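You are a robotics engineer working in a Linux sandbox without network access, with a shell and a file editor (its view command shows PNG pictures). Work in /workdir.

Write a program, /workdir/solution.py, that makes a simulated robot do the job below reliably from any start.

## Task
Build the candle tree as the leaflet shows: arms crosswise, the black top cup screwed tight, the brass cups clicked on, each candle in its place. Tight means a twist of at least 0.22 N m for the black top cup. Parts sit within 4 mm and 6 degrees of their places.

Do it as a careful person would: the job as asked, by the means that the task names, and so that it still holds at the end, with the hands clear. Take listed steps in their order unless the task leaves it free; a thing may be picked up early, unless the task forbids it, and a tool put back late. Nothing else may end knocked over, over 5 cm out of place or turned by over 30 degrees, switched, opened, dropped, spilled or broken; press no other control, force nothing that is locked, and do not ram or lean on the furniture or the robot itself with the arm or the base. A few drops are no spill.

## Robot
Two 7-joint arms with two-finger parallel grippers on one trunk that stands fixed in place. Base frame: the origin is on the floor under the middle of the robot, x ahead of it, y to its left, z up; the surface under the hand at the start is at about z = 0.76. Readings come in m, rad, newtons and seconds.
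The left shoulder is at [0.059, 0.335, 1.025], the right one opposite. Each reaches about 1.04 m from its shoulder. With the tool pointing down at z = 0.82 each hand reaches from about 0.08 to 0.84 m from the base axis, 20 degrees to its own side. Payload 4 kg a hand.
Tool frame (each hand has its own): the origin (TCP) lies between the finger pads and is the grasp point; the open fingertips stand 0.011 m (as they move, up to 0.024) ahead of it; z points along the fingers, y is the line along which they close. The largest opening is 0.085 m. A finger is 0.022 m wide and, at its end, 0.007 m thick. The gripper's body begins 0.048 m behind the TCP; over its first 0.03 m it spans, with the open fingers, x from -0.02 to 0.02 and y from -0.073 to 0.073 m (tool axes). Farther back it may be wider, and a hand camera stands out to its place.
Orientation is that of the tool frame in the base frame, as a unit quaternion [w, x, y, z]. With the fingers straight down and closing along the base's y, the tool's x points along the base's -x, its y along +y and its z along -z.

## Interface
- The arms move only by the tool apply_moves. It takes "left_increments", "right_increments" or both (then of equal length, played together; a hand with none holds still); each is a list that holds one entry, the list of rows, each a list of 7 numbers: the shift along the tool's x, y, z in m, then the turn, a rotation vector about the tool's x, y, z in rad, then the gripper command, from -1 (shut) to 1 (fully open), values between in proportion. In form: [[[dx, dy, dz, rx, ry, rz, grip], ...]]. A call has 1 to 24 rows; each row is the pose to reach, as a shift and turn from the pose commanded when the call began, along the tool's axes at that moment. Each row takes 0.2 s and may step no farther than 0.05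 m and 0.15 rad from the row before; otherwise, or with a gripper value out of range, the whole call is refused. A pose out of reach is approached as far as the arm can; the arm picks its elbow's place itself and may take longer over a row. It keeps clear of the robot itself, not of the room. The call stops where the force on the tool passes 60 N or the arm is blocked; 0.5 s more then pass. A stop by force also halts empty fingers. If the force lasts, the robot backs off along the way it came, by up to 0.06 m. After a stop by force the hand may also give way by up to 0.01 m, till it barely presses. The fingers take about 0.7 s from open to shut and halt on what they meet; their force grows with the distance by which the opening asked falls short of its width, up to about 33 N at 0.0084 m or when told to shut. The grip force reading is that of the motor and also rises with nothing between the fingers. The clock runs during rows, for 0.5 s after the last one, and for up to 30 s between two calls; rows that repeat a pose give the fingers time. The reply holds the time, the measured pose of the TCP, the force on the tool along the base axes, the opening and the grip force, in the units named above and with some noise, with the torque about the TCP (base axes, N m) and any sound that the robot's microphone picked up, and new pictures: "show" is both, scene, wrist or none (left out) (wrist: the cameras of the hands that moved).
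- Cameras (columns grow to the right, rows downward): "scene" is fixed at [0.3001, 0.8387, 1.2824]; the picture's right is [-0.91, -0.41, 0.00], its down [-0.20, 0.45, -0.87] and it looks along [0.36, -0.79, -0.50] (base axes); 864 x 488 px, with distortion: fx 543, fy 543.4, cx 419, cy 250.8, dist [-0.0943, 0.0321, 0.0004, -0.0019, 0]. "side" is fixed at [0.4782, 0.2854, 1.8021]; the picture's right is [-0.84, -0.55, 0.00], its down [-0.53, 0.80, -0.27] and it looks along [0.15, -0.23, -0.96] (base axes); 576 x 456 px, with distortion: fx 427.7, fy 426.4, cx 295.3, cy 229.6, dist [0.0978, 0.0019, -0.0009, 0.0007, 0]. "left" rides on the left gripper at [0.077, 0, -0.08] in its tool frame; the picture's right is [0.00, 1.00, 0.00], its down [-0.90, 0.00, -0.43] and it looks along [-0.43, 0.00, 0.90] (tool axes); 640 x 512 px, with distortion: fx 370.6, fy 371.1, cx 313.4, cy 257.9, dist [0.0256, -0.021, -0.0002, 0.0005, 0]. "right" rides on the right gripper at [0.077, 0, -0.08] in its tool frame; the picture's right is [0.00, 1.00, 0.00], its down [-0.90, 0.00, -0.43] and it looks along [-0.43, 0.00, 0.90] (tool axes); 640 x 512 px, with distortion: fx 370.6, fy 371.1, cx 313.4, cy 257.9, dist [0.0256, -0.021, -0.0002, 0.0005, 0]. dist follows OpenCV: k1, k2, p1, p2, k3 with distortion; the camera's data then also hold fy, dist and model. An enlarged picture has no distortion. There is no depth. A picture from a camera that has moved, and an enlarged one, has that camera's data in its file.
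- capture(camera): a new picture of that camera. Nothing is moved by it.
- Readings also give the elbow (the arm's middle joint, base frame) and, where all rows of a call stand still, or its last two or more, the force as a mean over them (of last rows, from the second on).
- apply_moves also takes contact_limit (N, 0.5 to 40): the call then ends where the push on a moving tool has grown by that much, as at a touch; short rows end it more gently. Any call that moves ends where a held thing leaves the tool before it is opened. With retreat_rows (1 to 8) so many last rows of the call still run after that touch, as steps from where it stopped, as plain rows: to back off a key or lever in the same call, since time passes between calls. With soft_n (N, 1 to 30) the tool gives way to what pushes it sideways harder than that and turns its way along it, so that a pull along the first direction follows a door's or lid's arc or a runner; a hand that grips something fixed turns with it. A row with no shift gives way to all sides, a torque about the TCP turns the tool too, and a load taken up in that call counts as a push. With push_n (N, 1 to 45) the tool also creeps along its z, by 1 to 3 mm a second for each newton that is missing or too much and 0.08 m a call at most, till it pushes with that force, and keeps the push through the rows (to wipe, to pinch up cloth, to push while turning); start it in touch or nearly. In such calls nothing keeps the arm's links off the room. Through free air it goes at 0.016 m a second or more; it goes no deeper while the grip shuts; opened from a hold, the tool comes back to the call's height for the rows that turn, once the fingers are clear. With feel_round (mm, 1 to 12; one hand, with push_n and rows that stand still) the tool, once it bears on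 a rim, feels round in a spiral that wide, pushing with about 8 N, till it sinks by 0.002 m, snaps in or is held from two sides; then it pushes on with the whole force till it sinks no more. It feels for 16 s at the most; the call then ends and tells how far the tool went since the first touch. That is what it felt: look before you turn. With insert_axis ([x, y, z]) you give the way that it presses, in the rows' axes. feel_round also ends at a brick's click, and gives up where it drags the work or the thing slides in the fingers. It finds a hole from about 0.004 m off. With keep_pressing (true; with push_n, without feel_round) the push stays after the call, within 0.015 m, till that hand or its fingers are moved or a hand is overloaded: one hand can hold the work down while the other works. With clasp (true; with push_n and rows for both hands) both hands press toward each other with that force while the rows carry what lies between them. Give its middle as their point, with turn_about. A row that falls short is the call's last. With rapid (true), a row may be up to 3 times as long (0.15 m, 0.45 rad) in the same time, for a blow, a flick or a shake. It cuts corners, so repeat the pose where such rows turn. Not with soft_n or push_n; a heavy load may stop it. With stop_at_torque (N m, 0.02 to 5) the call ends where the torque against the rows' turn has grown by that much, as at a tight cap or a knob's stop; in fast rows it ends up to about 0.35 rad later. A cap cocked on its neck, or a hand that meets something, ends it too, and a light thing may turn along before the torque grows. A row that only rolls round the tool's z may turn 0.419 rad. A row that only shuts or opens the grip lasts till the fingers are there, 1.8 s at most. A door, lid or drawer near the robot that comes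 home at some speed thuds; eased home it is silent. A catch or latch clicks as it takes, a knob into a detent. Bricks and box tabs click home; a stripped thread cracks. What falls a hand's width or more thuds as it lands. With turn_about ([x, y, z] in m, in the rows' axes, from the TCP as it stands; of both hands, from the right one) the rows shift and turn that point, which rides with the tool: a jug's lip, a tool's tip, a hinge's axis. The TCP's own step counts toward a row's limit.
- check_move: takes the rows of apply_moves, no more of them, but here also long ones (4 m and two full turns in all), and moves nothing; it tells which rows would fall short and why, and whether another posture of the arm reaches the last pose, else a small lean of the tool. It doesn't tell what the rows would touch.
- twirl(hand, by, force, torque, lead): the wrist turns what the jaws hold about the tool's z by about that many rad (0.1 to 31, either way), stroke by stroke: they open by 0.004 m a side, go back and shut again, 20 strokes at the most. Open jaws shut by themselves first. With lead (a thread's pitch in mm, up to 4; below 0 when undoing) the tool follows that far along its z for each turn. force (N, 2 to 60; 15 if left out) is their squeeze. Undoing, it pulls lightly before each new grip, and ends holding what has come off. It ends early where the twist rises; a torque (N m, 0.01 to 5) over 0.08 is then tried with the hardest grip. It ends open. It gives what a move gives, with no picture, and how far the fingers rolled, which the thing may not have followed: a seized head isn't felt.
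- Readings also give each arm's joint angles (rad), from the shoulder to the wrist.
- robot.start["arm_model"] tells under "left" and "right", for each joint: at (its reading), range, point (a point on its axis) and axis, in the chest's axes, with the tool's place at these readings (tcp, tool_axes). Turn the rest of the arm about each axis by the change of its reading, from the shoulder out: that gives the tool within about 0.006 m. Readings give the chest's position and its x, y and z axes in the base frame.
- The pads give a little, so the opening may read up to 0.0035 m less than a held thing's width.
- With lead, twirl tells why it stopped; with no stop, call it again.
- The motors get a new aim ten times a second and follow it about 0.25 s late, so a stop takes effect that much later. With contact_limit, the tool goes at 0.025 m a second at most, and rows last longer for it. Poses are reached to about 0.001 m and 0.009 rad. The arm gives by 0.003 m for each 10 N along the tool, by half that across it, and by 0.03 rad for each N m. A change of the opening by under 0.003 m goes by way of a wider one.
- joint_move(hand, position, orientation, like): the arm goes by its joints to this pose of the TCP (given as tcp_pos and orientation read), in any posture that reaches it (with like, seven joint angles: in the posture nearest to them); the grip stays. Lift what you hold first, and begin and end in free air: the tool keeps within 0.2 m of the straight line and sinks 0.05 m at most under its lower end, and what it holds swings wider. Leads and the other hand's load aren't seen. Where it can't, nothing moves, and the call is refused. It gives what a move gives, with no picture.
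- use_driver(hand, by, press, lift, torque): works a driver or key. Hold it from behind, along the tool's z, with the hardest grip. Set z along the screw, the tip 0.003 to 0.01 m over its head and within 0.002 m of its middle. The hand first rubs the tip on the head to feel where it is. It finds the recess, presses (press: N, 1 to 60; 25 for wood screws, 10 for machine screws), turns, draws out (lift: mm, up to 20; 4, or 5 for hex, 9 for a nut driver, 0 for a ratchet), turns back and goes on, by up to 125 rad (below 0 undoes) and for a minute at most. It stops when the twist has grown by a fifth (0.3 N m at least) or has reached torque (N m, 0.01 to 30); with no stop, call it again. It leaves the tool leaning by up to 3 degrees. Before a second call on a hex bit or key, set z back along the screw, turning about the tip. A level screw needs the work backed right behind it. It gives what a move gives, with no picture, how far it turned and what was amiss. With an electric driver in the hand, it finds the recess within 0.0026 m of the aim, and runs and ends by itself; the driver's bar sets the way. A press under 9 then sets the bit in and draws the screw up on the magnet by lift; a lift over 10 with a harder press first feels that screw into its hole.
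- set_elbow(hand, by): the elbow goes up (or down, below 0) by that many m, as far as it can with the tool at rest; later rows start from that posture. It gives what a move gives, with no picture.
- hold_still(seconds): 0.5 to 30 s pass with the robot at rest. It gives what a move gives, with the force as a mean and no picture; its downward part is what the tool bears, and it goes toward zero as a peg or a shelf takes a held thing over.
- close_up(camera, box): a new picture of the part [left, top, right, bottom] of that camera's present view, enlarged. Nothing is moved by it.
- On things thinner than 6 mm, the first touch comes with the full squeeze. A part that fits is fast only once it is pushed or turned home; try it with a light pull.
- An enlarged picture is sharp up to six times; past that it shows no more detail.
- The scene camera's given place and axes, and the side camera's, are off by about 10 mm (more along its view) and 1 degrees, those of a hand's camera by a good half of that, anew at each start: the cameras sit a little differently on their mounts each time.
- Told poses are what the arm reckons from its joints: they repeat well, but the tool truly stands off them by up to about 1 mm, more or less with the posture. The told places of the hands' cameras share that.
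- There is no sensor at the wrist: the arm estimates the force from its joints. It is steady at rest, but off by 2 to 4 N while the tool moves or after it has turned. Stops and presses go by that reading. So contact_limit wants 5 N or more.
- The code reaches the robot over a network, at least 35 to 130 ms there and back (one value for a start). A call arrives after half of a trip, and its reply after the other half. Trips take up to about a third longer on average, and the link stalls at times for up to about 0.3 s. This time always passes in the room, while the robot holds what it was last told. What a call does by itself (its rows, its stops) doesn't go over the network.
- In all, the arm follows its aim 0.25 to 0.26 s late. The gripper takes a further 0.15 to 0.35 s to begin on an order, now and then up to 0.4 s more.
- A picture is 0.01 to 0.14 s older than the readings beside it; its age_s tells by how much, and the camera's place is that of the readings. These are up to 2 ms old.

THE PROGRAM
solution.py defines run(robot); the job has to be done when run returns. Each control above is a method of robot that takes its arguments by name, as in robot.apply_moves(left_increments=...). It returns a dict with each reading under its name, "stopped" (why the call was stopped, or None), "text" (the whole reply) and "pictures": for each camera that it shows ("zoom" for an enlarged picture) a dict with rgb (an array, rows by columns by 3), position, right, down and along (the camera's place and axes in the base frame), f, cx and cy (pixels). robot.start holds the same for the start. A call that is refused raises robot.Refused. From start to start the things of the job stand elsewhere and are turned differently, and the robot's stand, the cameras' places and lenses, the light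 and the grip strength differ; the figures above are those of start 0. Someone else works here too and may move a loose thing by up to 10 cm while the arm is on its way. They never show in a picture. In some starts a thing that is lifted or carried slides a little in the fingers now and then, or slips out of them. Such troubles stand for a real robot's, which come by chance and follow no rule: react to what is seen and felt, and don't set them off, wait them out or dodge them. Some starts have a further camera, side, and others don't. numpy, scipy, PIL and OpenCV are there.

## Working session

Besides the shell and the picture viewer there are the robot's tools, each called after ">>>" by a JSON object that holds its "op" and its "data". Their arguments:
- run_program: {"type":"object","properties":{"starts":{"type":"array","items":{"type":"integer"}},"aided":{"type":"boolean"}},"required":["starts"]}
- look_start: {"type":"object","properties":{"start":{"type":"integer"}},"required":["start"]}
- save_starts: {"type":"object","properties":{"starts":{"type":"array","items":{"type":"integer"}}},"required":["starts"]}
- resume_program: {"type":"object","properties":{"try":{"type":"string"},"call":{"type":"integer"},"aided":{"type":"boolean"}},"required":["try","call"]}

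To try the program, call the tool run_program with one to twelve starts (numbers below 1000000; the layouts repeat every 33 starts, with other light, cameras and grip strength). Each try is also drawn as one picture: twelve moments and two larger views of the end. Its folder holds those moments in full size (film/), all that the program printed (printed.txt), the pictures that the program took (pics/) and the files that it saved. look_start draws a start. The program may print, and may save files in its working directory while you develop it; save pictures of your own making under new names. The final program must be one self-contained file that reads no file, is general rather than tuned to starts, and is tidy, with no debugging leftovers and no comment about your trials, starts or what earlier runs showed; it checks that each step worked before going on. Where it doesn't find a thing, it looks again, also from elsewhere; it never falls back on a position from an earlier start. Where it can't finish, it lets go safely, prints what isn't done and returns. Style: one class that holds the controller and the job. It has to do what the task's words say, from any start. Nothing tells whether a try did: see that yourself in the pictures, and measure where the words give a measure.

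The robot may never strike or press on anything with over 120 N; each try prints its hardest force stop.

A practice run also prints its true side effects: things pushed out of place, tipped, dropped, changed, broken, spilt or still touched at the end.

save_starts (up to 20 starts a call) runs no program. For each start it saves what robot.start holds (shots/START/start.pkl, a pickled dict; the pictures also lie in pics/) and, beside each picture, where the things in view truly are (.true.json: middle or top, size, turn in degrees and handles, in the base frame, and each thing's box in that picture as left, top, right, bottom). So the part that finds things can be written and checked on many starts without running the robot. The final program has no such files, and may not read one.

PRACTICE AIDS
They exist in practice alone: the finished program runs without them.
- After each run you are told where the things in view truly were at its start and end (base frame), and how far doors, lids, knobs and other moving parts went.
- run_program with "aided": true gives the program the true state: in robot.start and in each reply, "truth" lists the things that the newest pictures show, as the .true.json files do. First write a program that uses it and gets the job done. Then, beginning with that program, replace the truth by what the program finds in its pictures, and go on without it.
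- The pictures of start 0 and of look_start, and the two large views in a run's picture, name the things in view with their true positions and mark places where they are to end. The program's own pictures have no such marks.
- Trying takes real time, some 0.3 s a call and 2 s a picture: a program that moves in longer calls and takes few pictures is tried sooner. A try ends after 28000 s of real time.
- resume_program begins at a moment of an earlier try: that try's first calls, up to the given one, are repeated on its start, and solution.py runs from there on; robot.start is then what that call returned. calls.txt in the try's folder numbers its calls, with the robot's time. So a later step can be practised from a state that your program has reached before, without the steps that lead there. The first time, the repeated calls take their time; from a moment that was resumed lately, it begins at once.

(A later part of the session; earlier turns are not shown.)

```bash
cd /workdir && cat src/f_job.py
```

```text
from e_plan import *  #-


class Trouble(Exception):
    """Something isn't as the robot expected it."""


class OutOfReach(Trouble):
    """An arm stopped short of its aim without meeting anything."""


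class CandleTreeBuilder:
    """The controller and the job."""

    def __init__(self, robot):
        self.robot = robot
        self.reading = robot.start
        self.hands = {side: Record(side=side, opening=WIDE_OPEN, grip=None, load=None, parked=False,
                                   mount=MOUNT, mount_trust=0.0) for side in SHOULDERS}
        for hand in self.hands.values():
            hand.aim = self.tool(hand)
        self.steps = places_on_tree()
        self.places = sum(self.steps, [])
        self.tree = self.ground = self.area = None
        self.loose, self.doubted, self.tried = [], [], []
        self.surveys = 0

    # -----------------------------------------------------------------------------------------
    # Moving
    # -----------------------------------------------------------------------------------------

    def tool(self, hand):
        w, x, y, z = self.reading[hand.side + "_orientation"]
        return pose_of(self.reading[hand.side + "_tcp_pos"],
                       Rotation.from_quat([x, y, z, w]).as_matrix())

    def width(self, hand):
        return self.reading[hand.side + "_width"]

    def force(self, hand):
        return np.array(self.reading[hand.side + "_contact_force"])

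    def at_limit(self):
        return "out of reach" in self.reading["text"]

    @staticmethod
    def rows(hand, poses):
        rows, last = [], np.zeros(3)
        for step in inverse(hand.aim) @ poses:
            short = turn_of(step)
            last = min(short, short - 2 * np.pi * unit(short), key=lambda each: norm(each - last))
            rows.append(np.r_[step[:3, 3], last, 2 * hand.opening / WIDE_OPEN - 1].tolist())
        return {hand.side + "_increments": [rows]}

    def go(self, hand, *poses, pace=0.04, turn_pace=0.14, rest=1, **how):
        """Moves straight from pose to pose; tells whether nothing stopped it."""
        steps = []
        for start, end in zip((hand.aim, *poses), poses):
            shift, rotation = end[:3, 3] - start[:3, 3], turn_of(end @ inverse(start))
            count = int(max(norm(shift) / pace, norm(rotation) / turn_pace)) + 1
            steps += [shifted(turned(start, share * rotation, start[:3, 3]), share * shift)
                      for share in np.arange(1, count + 1) / count]
        steps += steps[-1:] * rest
        hand.parked = False
        for batch in np.array_split(steps, -(-len(steps) // 22)):
            self.reading = self.robot.apply_moves(**self.rows(hand, batch), **how)
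            text, tool = self.reading["text"], self.tool(hand)
            lags = norm(batch[:, :3, 3] - tool[:3, 3])
            halted = self.reading["stopped"] or self.at_limit() or lags[-1] > 0.018
            if "row's line" in text:
                hand.aim = pose_of(tool[:3, 3], batch[lags.argmin(), :3, :3])
            else:
                hand.aim = tool if halted or "push_n" in how else batch[-1]
            if hand.load:
                hand.load.clicked |= "snap" in text
                if self.width(hand) < 0.55 * hand.grip.width:
                    name, hand.load = hand.load.form.name, None
                    raise Trouble(f"the {name} slipped out of the fingers")
            if halted:
                return False
        return True

    def settle(self, hand, goal, tolerance):
        """Goes to a pose nearby and corrects what the arm lags behind its aim."""
        self.go(hand, goal)
        for _ in range(4):
            tool = self.tool(hand)
            if norm((goal[:3, 3] - tool[:3, 3]) * (1, 1, 0.5)) < tolerance:
                break
            lag = turn(0.3 * turn_of(tool @ inverse(goal)))
            hand.aim = pose_of(0.7 * tool[:3, 3] + 0.3 * goal[:3, 3], lag @ goal[:3, :3])
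            self.go(hand, goal, rest=0)
        if norm(goal[:3, 3] - self.tool(hand)[:3, 3]) > 3 * MM:
            raise Trouble(f"the {hand.side} hand didn't get to its aim")

    def set_fingers(self, hand, opening):
        hand.opening = opening
        self.go(hand, hand.aim, rest=2)

    @staticmethod
    def outfit(grip=None, load=None):
        """Points on a hand and on what it holds, in the tool's frame."""
        points = np.vstack(hand_skin(grip.gape, grip.width) if grip else hand_skin(WIDE_OPEN, 0.0))
        return np.r_[points, placed(load.pose, load.form.skin[::5])] if load else points

    def travel(self, hand, goal):
        """Takes a hand to a pose, over all that stands in the way."""
        way = route(self.scene(), hand.side, hand.aim, goal, self.outfit(hand.grip, hand.load))
        if not self.go(hand, way[0], *way, rest=2):
            if self.at_limit():
                raise OutOfReach(f"the {hand.side} arm came to its limits")
            raise Trouble(f"the {hand.side} hand was held up on its way")

    def rise(self, hand):
        """Lifts a hand clear of everything; with a load, only so long as that comes freely."""
        guard = {"contact_limit": 12} if hand.load else {}
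        return self.go(hand, self.over(hand, hand.aim, 0.03), pace=0.02, **guard) or self.at_limit()

    def over(self, hand, pose, least=0.0):
        """The lowest pose over another at which a hand is clear of everything."""
        return raised(self.scene(), pose, self.outfit(hand.grip, hand.load), least)

    def contorted(self, hand, limit):
        joints = np.abs(self.reading[hand.side + "_joint angles"])
        return max(joints[0], joints[2], joints[4] - 0.5, joints[6] - 0.5) > limit

    def park(self, hand):
        """Takes a hand out of the way, and its arm out of a contorted posture."""
        if hand.parked:
            return
        rest = perch((0.55, 1.7 * SHOULDERS[hand.side][1], TABLE + 0.42))
        with suppress(OutOfReach):
            self.travel(hand, rest)
        if self.contorted(hand, 1.0) or not np.allclose(hand.aim, rest):
            if hand.aim[2, 3] < rest[2, 3] - 0.01:
                self.go(hand, shifted(hand.aim, UP * (rest[2, 3] - hand.aim[2, 3])))
            for _ in range(3):
                if self.unwind(hand, rest, 1) or not self.unwind(hand, rest, 0.4):
                    break
        if not np.allclose(hand.aim, rest, atol=0.1):
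            raise Trouble(f"the {hand.side} hand didn't get out of the way")
        hand.parked = True

    def unwind(self, hand, pose, share):
        """Goes to a pose by the joints, a share of the way toward the arm's plainest posture."""
        joints = np.array(self.reading[hand.side + "_joint angles"])
        x, y, z, w = Rotation.from_matrix(pose[:3, :3]).as_quat().tolist()
        try:
            self.reading = self.robot.joint_move(
                hand=hand.side, position=pose[:3, 3].tolist(), orientation=[w, x, y, z],
                like=(joints + share * (PLAIN_POSTURE - joints)).tolist())
        except self.robot.Refused:
            return False
        hand.aim = self.tool(hand) if self.reading["stopped"] else pose
        return True

    def enlist(self, side):
        """Gives the table over to one hand."""
        for hand in self.hands.values():
            if hand.side != side or self.contorted(hand, 2.0):
                self.park(hand)
        return self.hands[side]

    # -----------------------------------------------------------------------------------------
    # Looking
    # -----------------------------------------------------------------------------------------

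    def built(self, frame=None, places=None):
        """The base and the parts on it."""
        frame = self.tree if frame is None else frame
        places = [place for place in self.places if place.filled] if places is None else places
        return [Record(form=BASE, pose=frame)] + [Record(form=place.form, pose=frame @ place.local)
                                                  for place in places]

    def scene(self, without=None):
        if self.ground is None:
            return scene_of(np.full(MAP_SIZE, 0.22, np.float32), [])
        others = [part for part in self.loose if part is not without]
        return scene_of(self.ground, self.built() + others)

    def look(self, hand, point=None, radius=None):
        """A view from a hand's camera, enlarged round a point if one is given."""
        tool = self.tool(hand)
        if point is None:
            picture = self.robot.capture(camera=hand.side)["pictures"][hand.side]
        else:
            camera = Record(pose=tool @ hand.mount, lens=hand.lens)
            depth = max((point - camera.pose[:3, 3]) @ camera.pose[:3, 2], 0.05)
            half = hand.size * np.clip(radius * hand.lens[0, 0] / depth / hand.size[1], 0.085, 0.49)
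            middle = np.clip(project(camera, point), half, hand.size - half)
            box = np.r_[middle - half, middle + half].astype(int).tolist()
            picture = self.robot.close_up(camera=hand.side, box=box)["pictures"]["zoom"]
        return situate(view_of(picture), hand.mount, tool, self.width(hand), hand.tone)

    def look_at(self, hand, part):
        """An enlarged view of a part, without the pixels of what stands before it."""
        middle = middle_of(part)
        view = self.look(hand, middle, part.form.reach + 0.012)
        eye, foot = view.pose[:3, 3], underside(part)
        for other in self.built() + self.loose:
            for body in other.form.solids if norm(middle_of(other) - middle) > MM else []:
                points = placed(other.pose, body.edges[:, :3])
                nearer = norm(points - eye).min() < norm(middle - eye)
                if nearer and points[:, 2].max() > foot + 9 * MM:
                    points[:, 2] = np.maximum(points[:, 2], foot)
                    paint(view.clear, view, points, 0)
        return view

    def sight(self, hand, part):
        """Where a part is, seen from where the hand is; None if it isn't about where it should."""
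        view = self.look_at(hand, part)
        spread = (0.3, 0.002, 0.002, 0.02) if part.form.sort == "arm" else (1, 0.05, 0.05, 0.05)
        seen = refit(part, view, (4, 4, *spread))
        view.mask = np.uint8(tinted(part.form.colour, view, view.levels[0]))
        log("   sight cover %.2f" % cover(seen, view))  #d
        return seen if seen.quality + 0.5 * max(cover(seen, view), 0) > 0.42 else None

    def circle(self, middle, distance):
        """Takes a camera to three places round a point; yields its hand at each."""
        def lookout(side, offset):
            azimuth = bearing(side, middle)
            eyes = middle + np.arange(distance, 0.4, 0.01)[:, None] * (turn(UP * azimuth) @ offset)
            poses = np.array([raised(scene, perch(eye, azimuth), self.outfit()) for eye in eyes])
            costs = np.minimum(strain(side, poses), 3) + 10 * poses[:, 2, 3] - eyes[:, 2]
            return Record(pose=poses[costs.argmin()], cost=costs.min())

        scene, offsets = self.scene(), ((-0.15, 0.5, 1), (-0.48, 0, 1), (-0.15, -0.5, 1))
        tours = {side: [lookout(side, offset) for offset in offsets] for side in SHOULDERS}
        hand = self.enlist(min(tours, key=lambda side: sum(stop.cost for stop in tours[side])
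                               + self.hands[side].parked))
        hand.opening, hand.grip = WIDE_OPEN, None
        for stop in tours[hand.side]:
            with suppress(OutOfReach):
                self.travel(hand, stop.pose)
            yield hand

    def examine(self, part):
        """Settles from near by how a part lies."""
        views = [self.look_at(hand, part)
                 for hand in self.circle(middle_of(part), 0.15 + 0.8 * part.form.reach)]
        angle = heading(part.pose[:3, 0 if part.form.sort == "arm" else 2])
        others = attitudes(part.form, middle_of(part), angle, lean(part.pose) > 0.5)
        seen = best_fit(part.form, [part.pose] + others, views)
        seen = fit(part.form, seen.pose, views, (1.5, 1, 0.8), (3, 3, 3, 0.2, 0.2, 0.2))
        if seen.quality < 0.3:
            self.miss(part)
        part.pose, part.sure = at_rest(seen), True

    def miss(self, part):
        self.doubted.append(part)
        raise Trouble(f"the {part.form.name} isn't where it was seen")

    def in_place(self, place):
        """Whether a part shows at its place on the tree, from at least two of three sides."""
        part = Record(form=place.form, pose=self.tree @ place.local)
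        return sum(bool(self.sight(hand, part)) for hand in self.circle(middle_of(part), 0.17)) > 1

    def measure_post(self):
        """Finds which way the square post is turned, and picks the long arm's direction."""
        middle = self.tree[:3, 3] + 0.09 * UP
        views = [self.look(hand, middle, 0.032) for hand in self.circle(middle, 0.17)]
        spread = (3, 3, 0.5, 0.002, 0.002, 0.15)
        place = fit(POST, self.tree, views, (4, 3, 2), spread).pose
        tries = [fit(POST, place @ spin(angle), views, (1, 0.7, 0.5, 0.4), spread)
                 for angle in np.arange(10) * np.pi / 20]
        frame = on_table(max(tries, key=lambda each: each.evidence).pose)
        self.tree = min(frame, frame @ spin(np.pi / 2), key=self.awkwardness)

    def awkwardness(self, frame):
        """How hard a tree's studs are to reach, and how much it overhangs loose parts."""
        *rest, cups, _ = self.steps
        scene = scene_of(self.ground, self.built(frame, sum(rest, [])))
        arm = Record(form=LONG_ARM, pose=frame)
        return (sum(min(access(scene, cup, True), 10) for cup in self.built(frame, cups)[1:])
                + sum(40 * max(0.06 - gap(arm, part), 0) for part in self.loose))

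    def locate_tree(self, hand, point=None):
        """Corrects the tree's pose by a whole view, then by an enlarged one round a point."""
        def view_round(point):
            view = self.look(hand, point, 0.03)
            if hand.load:
                held = Record(form=hand.load.form, pose=view.tool @ hand.load.pose)
                view.clear[grown(shadow_of([held], view), 4) > 0] = 0
            return view

        form = assembly(self.built(np.eye(4), [place for place in self.places if done(place)]))
        view, play = view_round(None), 0.05 if self.has_arms() else 0.001
        tries = []
        for angle in np.r_[0:-0.45:-0.05, 0.05:0.2:0.05] if self.has_arms() else [0]:
            tries.append(fit(form, on_table(self.tree) @ spin(angle), [view], (6, 6, 4, 3, 2, 1.2),
                             (5, 5, 0.4, 0.002, 0.002, play)))
            if tries[-1].quality > 0.5:
                break
        seen = max(tries, key=lambda each: each.evidence)
        note("locate_tree", self.tree, seen, view)  #d
        if seen.quality < 0.25:
            raise Trouble("the tree isn't where it was")
        if point is not None:
            view, spread = view_round(point), (1, 1, 0.3, 0.001, 0.001, play / 10)
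            near = fit(form, seen.pose, [view], (1.5, 1, 0.6, 0.4), spread)
< truncated lines 301-528 >
...t just over its place; returns the tool's pose at the seat."""
        def seat(height=0.0):
            return shifted(self.tree @ local @ inverse(hand.load.pose), UP * height)

        mouth = (self.tree @ local)[:3, 3] + place.depth * UP
        with suppress(OutOfReach):
            self.travel(hand, self.vantage(hand, seat(place.depth + 0.02), mouth))
        if norm(self.tool(hand)[:3, 3] - mouth) > 0.22:
            self.travel(hand, self.over(hand, seat(place.depth + 0.02)))
        self.look_in_hand(hand)
        self.locate_tree(hand, mouth)
        self.travel(hand, seat(place.depth + 0.012))
        self.look_in_hand(hand)
        tolerance = 0.8 * MM if place.form.sort in ("bead", "candle") else 0.5 * MM
        self.settle(hand, seat(place.depth + 0.003), tolerance)
        return seat()

    def lower(self, hand, height, pace):
        """Lowers a hand to a height; tells whether it got there without bearing on anything."""
        drop = self.tool(hand)[2, 3] - height
        return drop < 0 or self.go(hand, shifted(hand.aim, -UP * drop), pace=pace, contact_limit=7)

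    def slide_on(self, hand, place, seat, again):
        """Lowers the held part onto its place; tells whether it got far enough."""
        left = {"cup": THREAD + (1.5 if again else 2.5) * MM, "candle": 4 * MM, "bead": 5 * MM,
                "arm": 7 * MM}[place.form.sort]
        entered = seat[2, 3] + max(place.depth - 0.024, 0)
        if not self.lower(hand, entered, 0.002) and self.short_of(hand, seat) > left:
            self.feel_in(hand)
        for _ in range(2):
            if self.short_of(hand, seat) > left:
                self.lower(hand, seat[2, 3], 0.005)
        return self.short_of(hand, seat) < left

    def press(self, hand, limit):
        """Presses down, up to a force or a click, by small steps that yield sideways."""
        idle = self.force(hand)
        for _ in range(12):
            if hand.load and hand.load.clicked or self.force(hand)[2] > limit:
                break
            aside = np.clip(0.25 * (self.force(hand) - idle)[:2], -0.5, 0.5)
            self.go(hand, shifted(hand.aim, np.r_[aside, -1.5] * MM))

    def ease_off(self, hand):
        self.go(hand, pose_of(self.tool(hand)[:3, 3], hand.aim[:3, :3]))

    def click_on(self, hand):
        """Presses the held brass cup home; tells whether its click was heard."""
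        self.press(hand, 14)
        self.ease_off(hand)
        return hand.load.clicked

    def level(self, hand, place):
        """Presses a brass cup flat on its arm, with a fingertip on either side of its plate."""
        self.set_fingers(hand, BRASS_CUP.width + 5 * MM)
        lowest = np.clip(-0.1 * hand.aim[2, 0], -HALF_PAD, HALF_PAD), 0, fingertip(hand.opening)
        plate = placed(self.tree @ place.local, 0.012 * UP)
        self.go(hand, shifted(hand.aim, plate - placed(hand.aim, lowest)))
        self.press(hand, 12)
        self.ease_off(hand)
        self.let_go(hand)

    def round_cup(self, hand, place, azimuth, angle=0.0):
        """Tool poses that turn a cup on the tree clockwise from an azimuth, as its thread leads."""
        seat = (self.tree @ place.local)[:3, 3]
        return [pose_of(seat + UP * max(THREAD - (place.turned + max(each, 0)) * PITCH, 0))
                @ spin(azimuth - each) @ hand.grip.pose
                for each in np.linspace(0, angle, int(abs(angle) / 0.135) + 2)[1:]]

    def stroke(self, hand, place, azimuth, angle):
        """Turns the top cup; tells whether the base turns with it, though it is pressed down."""
        before, unloaded = heading(self.tree[:3, 0]), hand.aim[:3, 3]
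        pressing, drags = place.turned + angle > 0.9 * FULL_TURN, False
        if pressing:
            self.press(hand, 10)
        offset = hand.aim[:3, 3] - unloaded
        while angle > 0.05 and not drags:
            free_run = 0.9 * FULL_TURN - place.turned
            piece = min(angle, free_run) if free_run > 0.4 else angle / np.ceil(angle / 0.3)
            poses = shifted(self.round_cup(hand, place, azimuth, piece), offset)
            self.go(hand, *poses, stop_at_torque=0.9)
            azimuth, angle, place.turned = azimuth - piece, angle - piece, place.turned + piece
            self.locate_tree(hand)
            log("   screw", place.turned, wrapped(before - heading(self.tree[:3, 0])), truths("base", "black"), mm(offset))  #d
            drags = wrapped(before - heading(self.tree[:3, 0])) > 0.1
        if pressing:
            self.ease_off(hand)
        return drags

    def screw_down(self, hand, place, azimuth, angle):
        """Turns the top cup with the hardest grip, stroke by stroke; tells whether it is tight.

        It is when it is down on its seat and either takes the base along, or sinks no more while
        the fingers slip round it. Both need more twist than the leaflet asks for.
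        """
        turns, heights, drags = [], [], False
        limit = max(place.turned, FULL_TURN) + FULL_TURN
        while place.turned < limit:
            self.settle(hand, *self.round_cup(hand, place, azimuth), MM)
            if drags or place.turned > 0.9 * FULL_TURN:
                cup = Record(form=TOP_CUP, pose=self.tree @ place.local)
                if not (seen := self.sight(hand, cup)):
                    return False
                turns.append(place.turned)
                heights.append(seen.pose[2, 3])
                sunk = np.interp(place.turned - 4.5, turns, heights, np.inf) - heights[-1]
                log("   height", place.turned, heights[-1] * 1e3, cup.pose[2, 3] * 1e3, sunk * 1e3)  #d
                if drags or place.turned > 1.25 * FULL_TURN and sunk < 2 * PITCH:
                    return heights[-1] - cup.pose[2, 3] < 3 * MM
            self.shut_on(hand, TOP_CUP)
            start = place.turned
            try:
                drags = self.stroke(hand, place, azimuth, angle)
            finally:
                self.let_go(hand)
            back = start - place.turned
            self.go(hand, *self.round_cup(hand, place, azimuth + back, back), rest=0)
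        return False

    def fasten(self, place):
        """Grips a cup that sits loose on the tree, and screws it tight or clicks it on."""
        others = [other for other in self.places if other.filled and other is not place]
        scene = scene_of(self.ground, self.built(places=others) + self.loose)
        seat = (self.tree @ place.local)[:3, 3]
        cost, side, grip, azimuth, angle = best_stroke(scene, place.form, seat)
        if cost == np.inf:
            raise Trouble(f"there is no way to get at the {place.form.name}")
        hand = self.enlist(side)
        hand.grip, hand.opening = grip, grip.gape
        self.travel(hand, self.over(hand, *self.round_cup(hand, place, azimuth)))
        self.locate_tree(hand)
        self.go(hand, *self.round_cup(hand, place, azimuth), contact_limit=8)
        if place.form is TOP_CUP:
            place.fast = self.screw_down(hand, place, azimuth, angle)
        else:
            self.settle(hand, *self.round_cup(hand, place, azimuth), MM)
            self.shut_on(hand, place.form)
            place.fast = self.click_on(hand)
            self.let_go(hand)
            self.level(hand, place)
        self.rise(hand)
        if not place.fast:
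            raise Trouble(f"the {place.form.name} doesn't get fast")

    def mount(self, way, place):
        """Takes a part and fits it to the tree; the top cup is only started on its thread."""
        local = inverse(self.tree) @ way.goal
        hand = self.take(way)
        for attempt in range(3):
            on = self.slide_on(hand, place, self.line_up(hand, place, local), attempt > 0)
            if place.form is BRASS_CUP and (on or hand.load.clicked):
                on = place.fast = self.click_on(hand)
            if on or not self.rise(hand):
                break
        if not on:
            raise Trouble(f"the {place.form.name} doesn't go on")
        if place.form is TOP_CUP:
            start, place.turned = shifted(hand.aim, -1.5 * MM * UP), 1.3
            self.go(hand, *(turned(start, -UP * angle, self.tree[:3, 3])
                            for angle in np.linspace(0, place.turned, 6)))
        self.let_go(hand)
        place.filled = True
        if place.form is BRASS_CUP:
            self.level(hand, place)
        self.rise(hand)
        part = Record(form=place.form, pose=self.tree @ place.local)
        place.filled = bool(self.sight(hand, part)) or self.in_place(place)
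        if not place.filled:
            place.fast = place.form.sort != "cup"
            raise Trouble(f"the {place.form.name} didn't stay in its place")

    # -----------------------------------------------------------------------------------------
    # The job
    # -----------------------------------------------------------------------------------------

    def shadowed(self):
        """The loose parts that the tree's arms would shut in."""
        def turn_of_form(form):
            return [any(place.form is form for place in step) for step in self.steps].index(True)

        for part in self.loose:
            due = turn_of_form(part.form)
            if due > 1 and not self.clear_of_tree(part):
                tree = self.built(places=sum(self.steps[:due + (len(self.steps[due]) > 1)], []))
                later = [other for other in self.loose if turn_of_form(other.form) > due]
                if access(scene_of(self.ground, tree + later), part, False) > 5:
                    yield part

    def clear_of_tree(self, part):
        return norm((middle_of(part) - self.tree[:3, 3])[:2]) > 0.185

    def next_place(self):
        """The place to see to now: of the first open step the farthest, unless that is stuck."""
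        def urgency(place):
            return -(place.setbacks // 4), norm(placed(frame, place.local[:3, 3])[:2] - (0, -0.2))

        frame = np.eye(4) if self.tree is None else self.tree
        for step in self.steps:
            if waiting := [place for place in step if not done(place)]:
                place = max(waiting, key=urgency)
                return place if place.setbacks < 8 else None
        return None

    def advance(self, place):
        """Fits or fastens the part for a place, or moves one so that this can be done."""
        if place.filled:
            return self.fasten(place)
        if place.form is LONG_ARM and any(self.set_aside(part, self.clear_of_tree)
                                          for part in self.shadowed()):
            return
        parts = [part for part in self.loose if part.form is place.form]
        if not parts:
            raise Trouble(f"no {place.form.name} is to be seen")
        ways = [way for part in parts
                for way in self.fittings(self.scene(part), part, place, grips(place.form, True))]
        part = min(ways, key=lambda way: way.cost).part if ways else parts[0]
        if not part.sure:
            return self.examine(part)
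        if way := self.choose([way for way in ways if way.part.sure]):
            return self.mount(way, place)
        place.setbacks += 0.5
        if not any(self.remedies(place, parts)):
            raise Trouble(f"there is no way to take the {place.form.name}")

    def fittings(self, scene, part, place, holds):
        goals = self.tree @ place.local @ symmetries(place.form)[:len(SPINS)]
        return transfers(scene, part, goals, holds, 5 if place.form is TOP_CUP else 0)

    def remedies(self, place, parts):
        """Tries one thing after another to get at a part; yields whether each could be done."""
        for part in parts:
            scene = self.scene(part)
            holds = usable_grips(scene, Record(form=part.form, pose=self.tree @ place.local), True)
            holds = sorted(holds, key=lambda grip: grip.cost)[:12]
            yield self.set_aside(part, lambda moved: gap(moved, part) > 0.01
                                 and self.fittings(scene, moved, place, holds))
        for part in parts:
            for other in sorted(self.loose, key=lambda other: gap(other, part)):
                if other is not part and (gap(other, part) < 0.07 or not self.clear_of_tree(other)):
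                    yield self.set_aside(other, lambda moved: gap(moved, part) > 0.09
                                         and self.clear_of_tree(moved))
            yield self.set_aside(part, lambda moved: gap(moved, part) > 0.05)
            yield self.roll_out(part)

    def inspect(self):
        """Looks at the finished tree from three sides, and reopens the places of lost candles."""
        candles = self.steps[-1]
        shown = np.zeros(len(candles), bool)
        for hand in self.circle(self.tree[:3, 3] + 0.13 * UP, 0.25):
            self.locate_tree(hand)
            shown = [seen or self.sight(hand, part)
                     for seen, part in zip(shown, self.built(places=candles)[1:])]
            if all(shown):
                return
        for place, seen in zip(candles, shown):
            place.filled = bool(seen)
        raise Trouble("a candle has left its place")

    def face_forward(self):
        """Rolls the hands so that their cameras are on the side away from the robot."""
        for hand in self.hands.values():
            wrist = -np.sign(SHOULDERS[hand.side][1]) * self.reading[hand.side + "_joint angles"][6]
            roll = wrist + wrapped(twist_of(hand.side, hand.aim) - wrist)
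            self.go(hand, hand.aim @ spin(roll / 2), hand.aim @ spin(roll), rest=0)

    def back_off(self):
        """Empties the hands and takes them out of the way."""
        for hand in self.hands.values():
            if hand.load:
                self.put_away(hand)
            if hand.grip and not hand.parked:
                self.let_go(hand)
                self.rise(hand)
            self.park(hand)

    def build(self):
        """Fills place after place; after a setback it frees the hands and looks at all anew."""
        upset = None
        while place := self.next_place():
            try:
                if upset:
                    self.back_off()
                    self.survey(upset)
                elif self.ground is None:
                    self.face_forward()
                    self.survey(place)
                else:
                    self.advance(place)
                upset = None
                if all(map(done, self.places)):
                    self.inspect()
            except (Trouble, self.robot.Refused) as trouble:
                print(f"Setback: {trouble}.")
                upset = upset or place
                place.setbacks += 1
        for _ in range(2):
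            with suppress(Trouble, self.robot.Refused):
                self.back_off()
        undone = [place.form.name for place in self.places if not done(place)]
        print("Not fitted: " + ", ".join(undone) + "." if undone else "The candle tree is built.")


def run(robot):
    CandleTreeBuilder(robot).build()
```

```bash
cd /workdir && sed -n 298,532p src/f_job.py
```

```text
        if point is not None:
            view, spread = view_round(point), (1, 1, 0.3, 0.001, 0.001, play / 10)
            near = fit(form, seen.pose, [view], (1.5, 1, 0.6, 0.4), spread)
            note("locate_tree", seen.pose, near, view)  #d
            seen = near if near.quality > 0.25 else seen
        self.tree = pose_of(seen.pose[:3, 3]) @ spin(heading(seen.pose[:3, 0]))

    def has_arms(self):
        return any(place.filled and place.form.sort == "arm" for place in self.places)

    def look_in_hand(self, hand):
        """Corrects the pose of the held part, which may have slid or swivelled in the fingers."""
        load, spread = hand.load, (5, 0.4, 5, 0.015, 0.15, 0.015)
        view = self.look(hand, placed(self.tool(hand), middle_of(load)), load.form.reach + 0.008)
        view.pose = hand.mount
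        seen = refit(load, view, spread)
        if seen.quality < 0.5:
            for angle, shift in product((0, 0.3, -0.3, 0.6, -0.6), (0, 0.008, -0.008)):
                guess = shifted(turned(load.pose, (0, angle, 0), 0.012 * UP), (shift, 0, shift))
                other = fit(load.form, guess, [view], (6, 5, 3, 2, 1.2, 0.8, 0.6), spread)
                seen = other if other.evidence > seen.evidence + 10 else seen
        note("look_in_hand", load.pose, seen, view)  #d
        if seen.quality < 0.2:
            raise Trouble(f"the {load.form.name} isn't held as it should be")
        load.pose = seen.pose

    def sweep(self, hand):
        """Views of a hand's half of the table from above, each time from other places."""
        ahead, aside = ((0, 0), (0.04, 0.09), (-0.03, -0.09))[self.surveys % 3]
        outward = np.sign(SHOULDERS[hand.side][1])
        hand.opening, hand.grip, views, tools = WIDE_OPEN, None, [], []
        for x, y in ((0.45, 0.5), (0.45, 0.3), (0.45, 0.1), (0.7, 0.1), (0.7, 0.3), (0.7, 0.5)):
            with suppress(OutOfReach):
                self.travel(hand, perch((x + ahead, 0.02 + outward * y + aside, TABLE + 0.42)))
            views.append(view_of(self.robot.capture(camera=hand.side)["pictures"][hand.side]))
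            tools.append(self.tool(hand))
        self.park(hand)
        if hand.mount_trust < 0.85:
            hand.mount, hand.mount_trust = find_mount(views)
            hand.lens, hand.size = views[0].lens, views[0].size
            hand.tone = np.median([tones(view.levels[3][:40]) for view in views], (0, 1, 2))
        return [situate(view, hand.mount, tool, WIDE_OPEN, hand.tone)
                for view, tool in zip(views, tools)]

    def find_tree(self, views):
        """Finds the base anew, and by its arms how it is turned."""
        yaw = 0 if self.tree is None else heading(self.tree[:3, 0])
        poses = [on_table(base.pose) @ spin(yaw)
                 for base in find(BASE, views, 1, [])[:1] if base.rank > 0.15]
        if self.has_arms():
            form = assembly(self.built(np.eye(4)))
            poses = [self.tree] + [pose @ spin(angle) for pose in poses
                                   for angle in np.arange(-1.5, 1.6, 0.15)]
            tries = [fit(form, pose, best_views(views, Record(form=BASE, pose=pose), 3),
                         (8, 5, 3, 1.5), (8, 8, 0.4, 0.002, 0.002, 0.1)) for pose in poses]
            poses = [on_table(max(tries, key=lambda each: each.quality).pose)]
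        if not poses:
            raise Trouble("the base isn't to be seen")
        self.tree = poses[0]

    def find_loose(self, form, views, count):
        """The likeliest loose parts of a form; if some lack, also faint ones or on the base."""
        for foot, least in ((BASE, 0.2), (POST, 0.1)):
            known = [Record(form=foot, pose=self.tree)] + self.built()[1:] + self.loose
            parts = [part for part in find(form, views, count, known) if part.rank > least]
            if len(parts) >= count:
                break
        for part in parts:
            doubts = sum(other.form is form and norm(middle_of(other) - middle_of(part)) < 0.01
                         for other in self.doubted)
            part.pose, part.rank = at_rest(part), part.rank * 0.4 ** doubts
            part.sure = form.sort != "arm" and lean(part.pose) < 0.01 and part.rank > 0.4
        return sorted(parts, key=lambda part: -part.rank)[:count]

    def survey(self, place):
        """Finds the base, the loose parts and what else is on the table.

        After a setback, the part for the place in hand may or may not have ended on the tree.
        """
        views = [view for hand in self.hands.values() for view in self.sweep(hand)]
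        self.surveys += 1
        self.find_tree(views)
        if self.ground is not None and not done(place):
            place.filled = self.in_place(place)
        self.loose = []
        wanted = [each.form for each in self.places if not each.filled]
        for form in {form.name: form for form in wanted}.values():
            self.loose += self.find_loose(form, views, sum(each is form for each in wanted))
        self.ground, self.area = ground_of(views, self.built() + self.loose)
        if not self.has_arms():
            self.measure_post()

    # -----------------------------------------------------------------------------------------
    # Handling parts
    # -----------------------------------------------------------------------------------------

    def choose(self, ways):
        """The best transfer that an arm can follow from where it is; a failed pick comes later."""
        def cost(way):
            again = sum(norm((pick - way.pick) @ (0, 0, -0.05, 1)) < 0.012 for pick in self.tried)
            return way.cost + 0.3 * self.hands[way.side].parked + 1.5 * again

        ways = sorted(ways, key=cost)[:16]
        for way in sorted(ways, key=lambda way: way.side != ways[0].side):
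            hand, scene = self.enlist(way.side), self.scene(way.part)
            load = Record(form=way.part.form, pose=inverse(way.grip.pose))
            poses = (route(scene, way.side, hand.aim, way.pick, self.outfit(way.grip))
                     + route(scene, way.side, way.pick, way.goal @ way.grip.pose,
                             self.outfit(way.grip, load)))
            if "short" not in self.robot.check_move(**self.rows(hand, poses))["text"]:
                return way
        return None

    def take(self, way):
        """Grips a loose part, looking at it from above and once more before the fingers shut."""
        hand, part, pick = self.enlist(way.side), way.part, way.pick
        hand.grip, hand.opening = way.grip, way.grip.gape
        self.tried.append(pick)
        self.travel(hand, self.over(hand, pick, 0.04))
        for height in (hand.aim[2, 3] - pick[2, 3], 0):
            seen = self.sight(hand, part) or self.miss(part)
            seen.pose = at_rest(seen)
            correction = displacement(part, seen)
            pick, part.pose = correction @ pick, correction @ part.pose
            if height:
                self.go(hand, shifted(pick, UP * height), shifted(pick, UP * MM), contact_limit=8)
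                if self.short_of(hand, pick) > 4 * MM and not self.lower(hand, pick[2, 3], 0.003):
                    raise Trouble(f"the hand met something over the {part.form.name}")
        self.settle(hand, pick, MM)
        self.shut_on(hand, part.form)
        self.loose = [other for other in self.loose if other is not part]
        return hand

    def shut_on(self, hand, form):
        self.set_fingers(hand, 0.0)
        if not -4.5 * MM < self.width(hand) - hand.grip.width < 3 * MM:
            raise Trouble(f"the fingers didn't get hold of the {form.name}")
        hand.load = Record(form=form, pose=inverse(hand.grip.pose), clicked=False)

    def let_go(self, hand):
        hand.load = None
        self.set_fingers(hand, hand.grip.gape)

    def set_down(self, hand, goal):
        """Lays the held part on the table."""
        self.travel(hand, self.over(hand, goal @ inverse(hand.load.pose), 0.02))
        with suppress(Trouble):
            self.look_in_hand(hand)
        part, put = Record(form=hand.load.form, pose=goal), goal @ inverse(hand.load.pose)
        self.settle(hand, shifted(put, 0.012 * UP), 1.5 * MM)
        for _ in range(2):
            if self.short_of(hand, put) > 2 * MM:
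                self.lower(hand, put[2, 3] - 0.5 * MM, 0.002)
        self.let_go(hand)
        part.pose, part.sure = at_rest(part), part.form.sort != "arm" and lean(goal) < 0.01
        self.loose.append(part)
        self.rise(hand)

    def spare_poses(self, part):
        """Yields groups of poses for a part where there is room, the upright ones first."""
        scene = self.scene(part)
        for lying in (False, True):
            for spot in free_spots(scene, self.area, part, self.tree[:3, 3]):
                if len(poses := resting_poses(scene, part.form, spot, lying)):
                    yield poses

    def set_aside(self, part, suits):
        """Moves a loose part to a free place where it suits; tells whether that could be done."""
        if not part.sure:
            self.examine(part)
        scene = self.scene(part)
        holds = usable_grips(scene, part, False)
        for goals in self.spare_poses(part) if holds else []:
            if way := self.choose([way for way in transfers(scene, part, goals, holds)[:16]
                                   if suits(Record(form=part.form, pose=way.goal))]):
                self.set_down(self.take(way), way.goal)
                return True
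        return False

    def roll_out(self, part):
        """Rolls a lying part away from what it lies against; tells whether that could be done."""
        lies = part.form.sort != "arm" and abs(part.pose[2, 2]) < 0.5
        if not (way := lies and best_roll(self.scene(part), part)):
            return False
        hand = self.enlist(way.side)
        hand.grip, hand.opening = way.grip, way.grip.gape
        self.travel(hand, shifted(way.press, 0.015 * UP))
        self.settle(hand, hand.aim, MM)
        self.go(hand, way.press, shifted(way.press, way.shift), pace=0.002, contact_limit=15)
        part.pose, part.sure = shifted(part.pose, way.shift / 2), False
        self.rise(hand)
        return True

    def put_away(self, hand):
        """Frees a hand of its load: where there is room, or else right under it."""
        if self.rise(hand):
            self.enlist(hand.side)
            held = Record(form=hand.load.form, pose=self.tool(hand) @ hand.load.pose)
            for goals in self.spare_poses(held):
                puts = goals @ inverse(hand.load.pose)
                costs = strain(hand.side, puts) + crowding(self.scene(), puts, hand.grip)
                if costs.min() < np.inf:
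                    with suppress(OutOfReach):
                        return self.set_down(hand, goals[costs.argmin()])
        self.lower(hand, TABLE + 0.025, 0.004)
        self.let_go(hand)

    def short_of(self, hand, seat):
        return self.tool(hand)[2, 3] - seat[2, 3]

    def feel_in(self, hand):
        """Feels round for the hole, pressing lightly."""
        self.go(hand, hand.aim, rest=2, push_n=8, feel_round=2.5,
                insert_axis=(-hand.aim[2, :3]).tolist())

    def vantage(self, hand, seat, target):
        """A pose near a seat from which the camera sees a target past the held part."""
        load = hand.load
        if load.form.sort == "arm":
            return self.over(hand, shifted(seat, 0.05 * seat[:3, 1]))
        back = np.cross(seat[:3, 1], UP)
        camera = Record(pose=hand.mount, lens=hand.lens)
        top_row = project(camera, placed(load.pose, load.form.edges[:, :3]))[:, 1].min()
        for distance in np.r_[0.04:0.12:0.015, 0.025:-0.2:-0.015, 0.04]:
            pose = self.over(hand, shifted(seat, distance * back))
            if 20 < project(camera, placed(inverse(pose), target + 0.008 * back))[1] < top_row:
                break
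        return pose

    def line_up(self, hand, place, local):
        """Brings the held part just over its place; returns the tool's pose at the seat."""
        def seat(height=0.0):
            return shifted(self.tree @ local @ inverse(hand.load.pose), UP * height)

        mouth = (self.tree @ local)[:3, 3] + place.depth * UP
```

```bash
cd /workdir && cat tools/build.py && cp -r src src_v4 && python tools/build.py final && wc -l solution.py && awk 'length>100' solution.py | head; grep -n "log(\|note(\|truth\|#d\|pickle\|open(" solution.py | head; python -m pyflakes solution.py 2>&1 | head
```

```text
"""build.py final | build.py [STOP] [state.pkl]"""
import sys,glob,re
final=sys.argv[1:2]==['final']
src=''.join(open(f).read() for f in sorted(glob.glob('/workdir/src/*.py')))
out=''.join(l for l in src.splitlines(True) if not l.rstrip().endswith(('#-','#d') if final else '#-'))
if not final:
    r=sys.argv[2] if len(sys.argv)>2 else None
    out+='\nSTOP=%s; RESUME=%r; STATE=%r\n'%(sys.argv[1] if len(sys.argv)>1 else 99,r,r and open(r,'rb').read())+open('/workdir/tools/debug.py').read()
import dis,builtins
code=compile(out,'solution.py','exec'); G={}; exec(code,G)
def walk(c):
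    for i in dis.get_instructions(c):
        if i.opname=='LOAD_GLOBAL' and i.argval not in G and not hasattr(builtins,i.argval): print('UNDEFINED',i.argval,c.co_name)
    for k in c.co_consts:
        if hasattr(k,'co_code'): walk(k)
walk(code)
for m in set(re.findall(r'self\.(\w+)\(',out)):
    if not hasattr(G['CandleTreeBuilder'],m): print('NO METHOD',m)
pass; open('/workdir/solution.py','w').write(out); print(out.count('\n'),'lines')
1833 lines
1833 solution.py
298:    return np.log(colours + 8) @ np.float32([[1, 0, 1 / 3], [-1, 1, 1 / 3], [0, -1, 1 / 3]])
375:    light = np.log(view.levels[1].mean(2) + 20)
python3.13: No module named pyflakes
```

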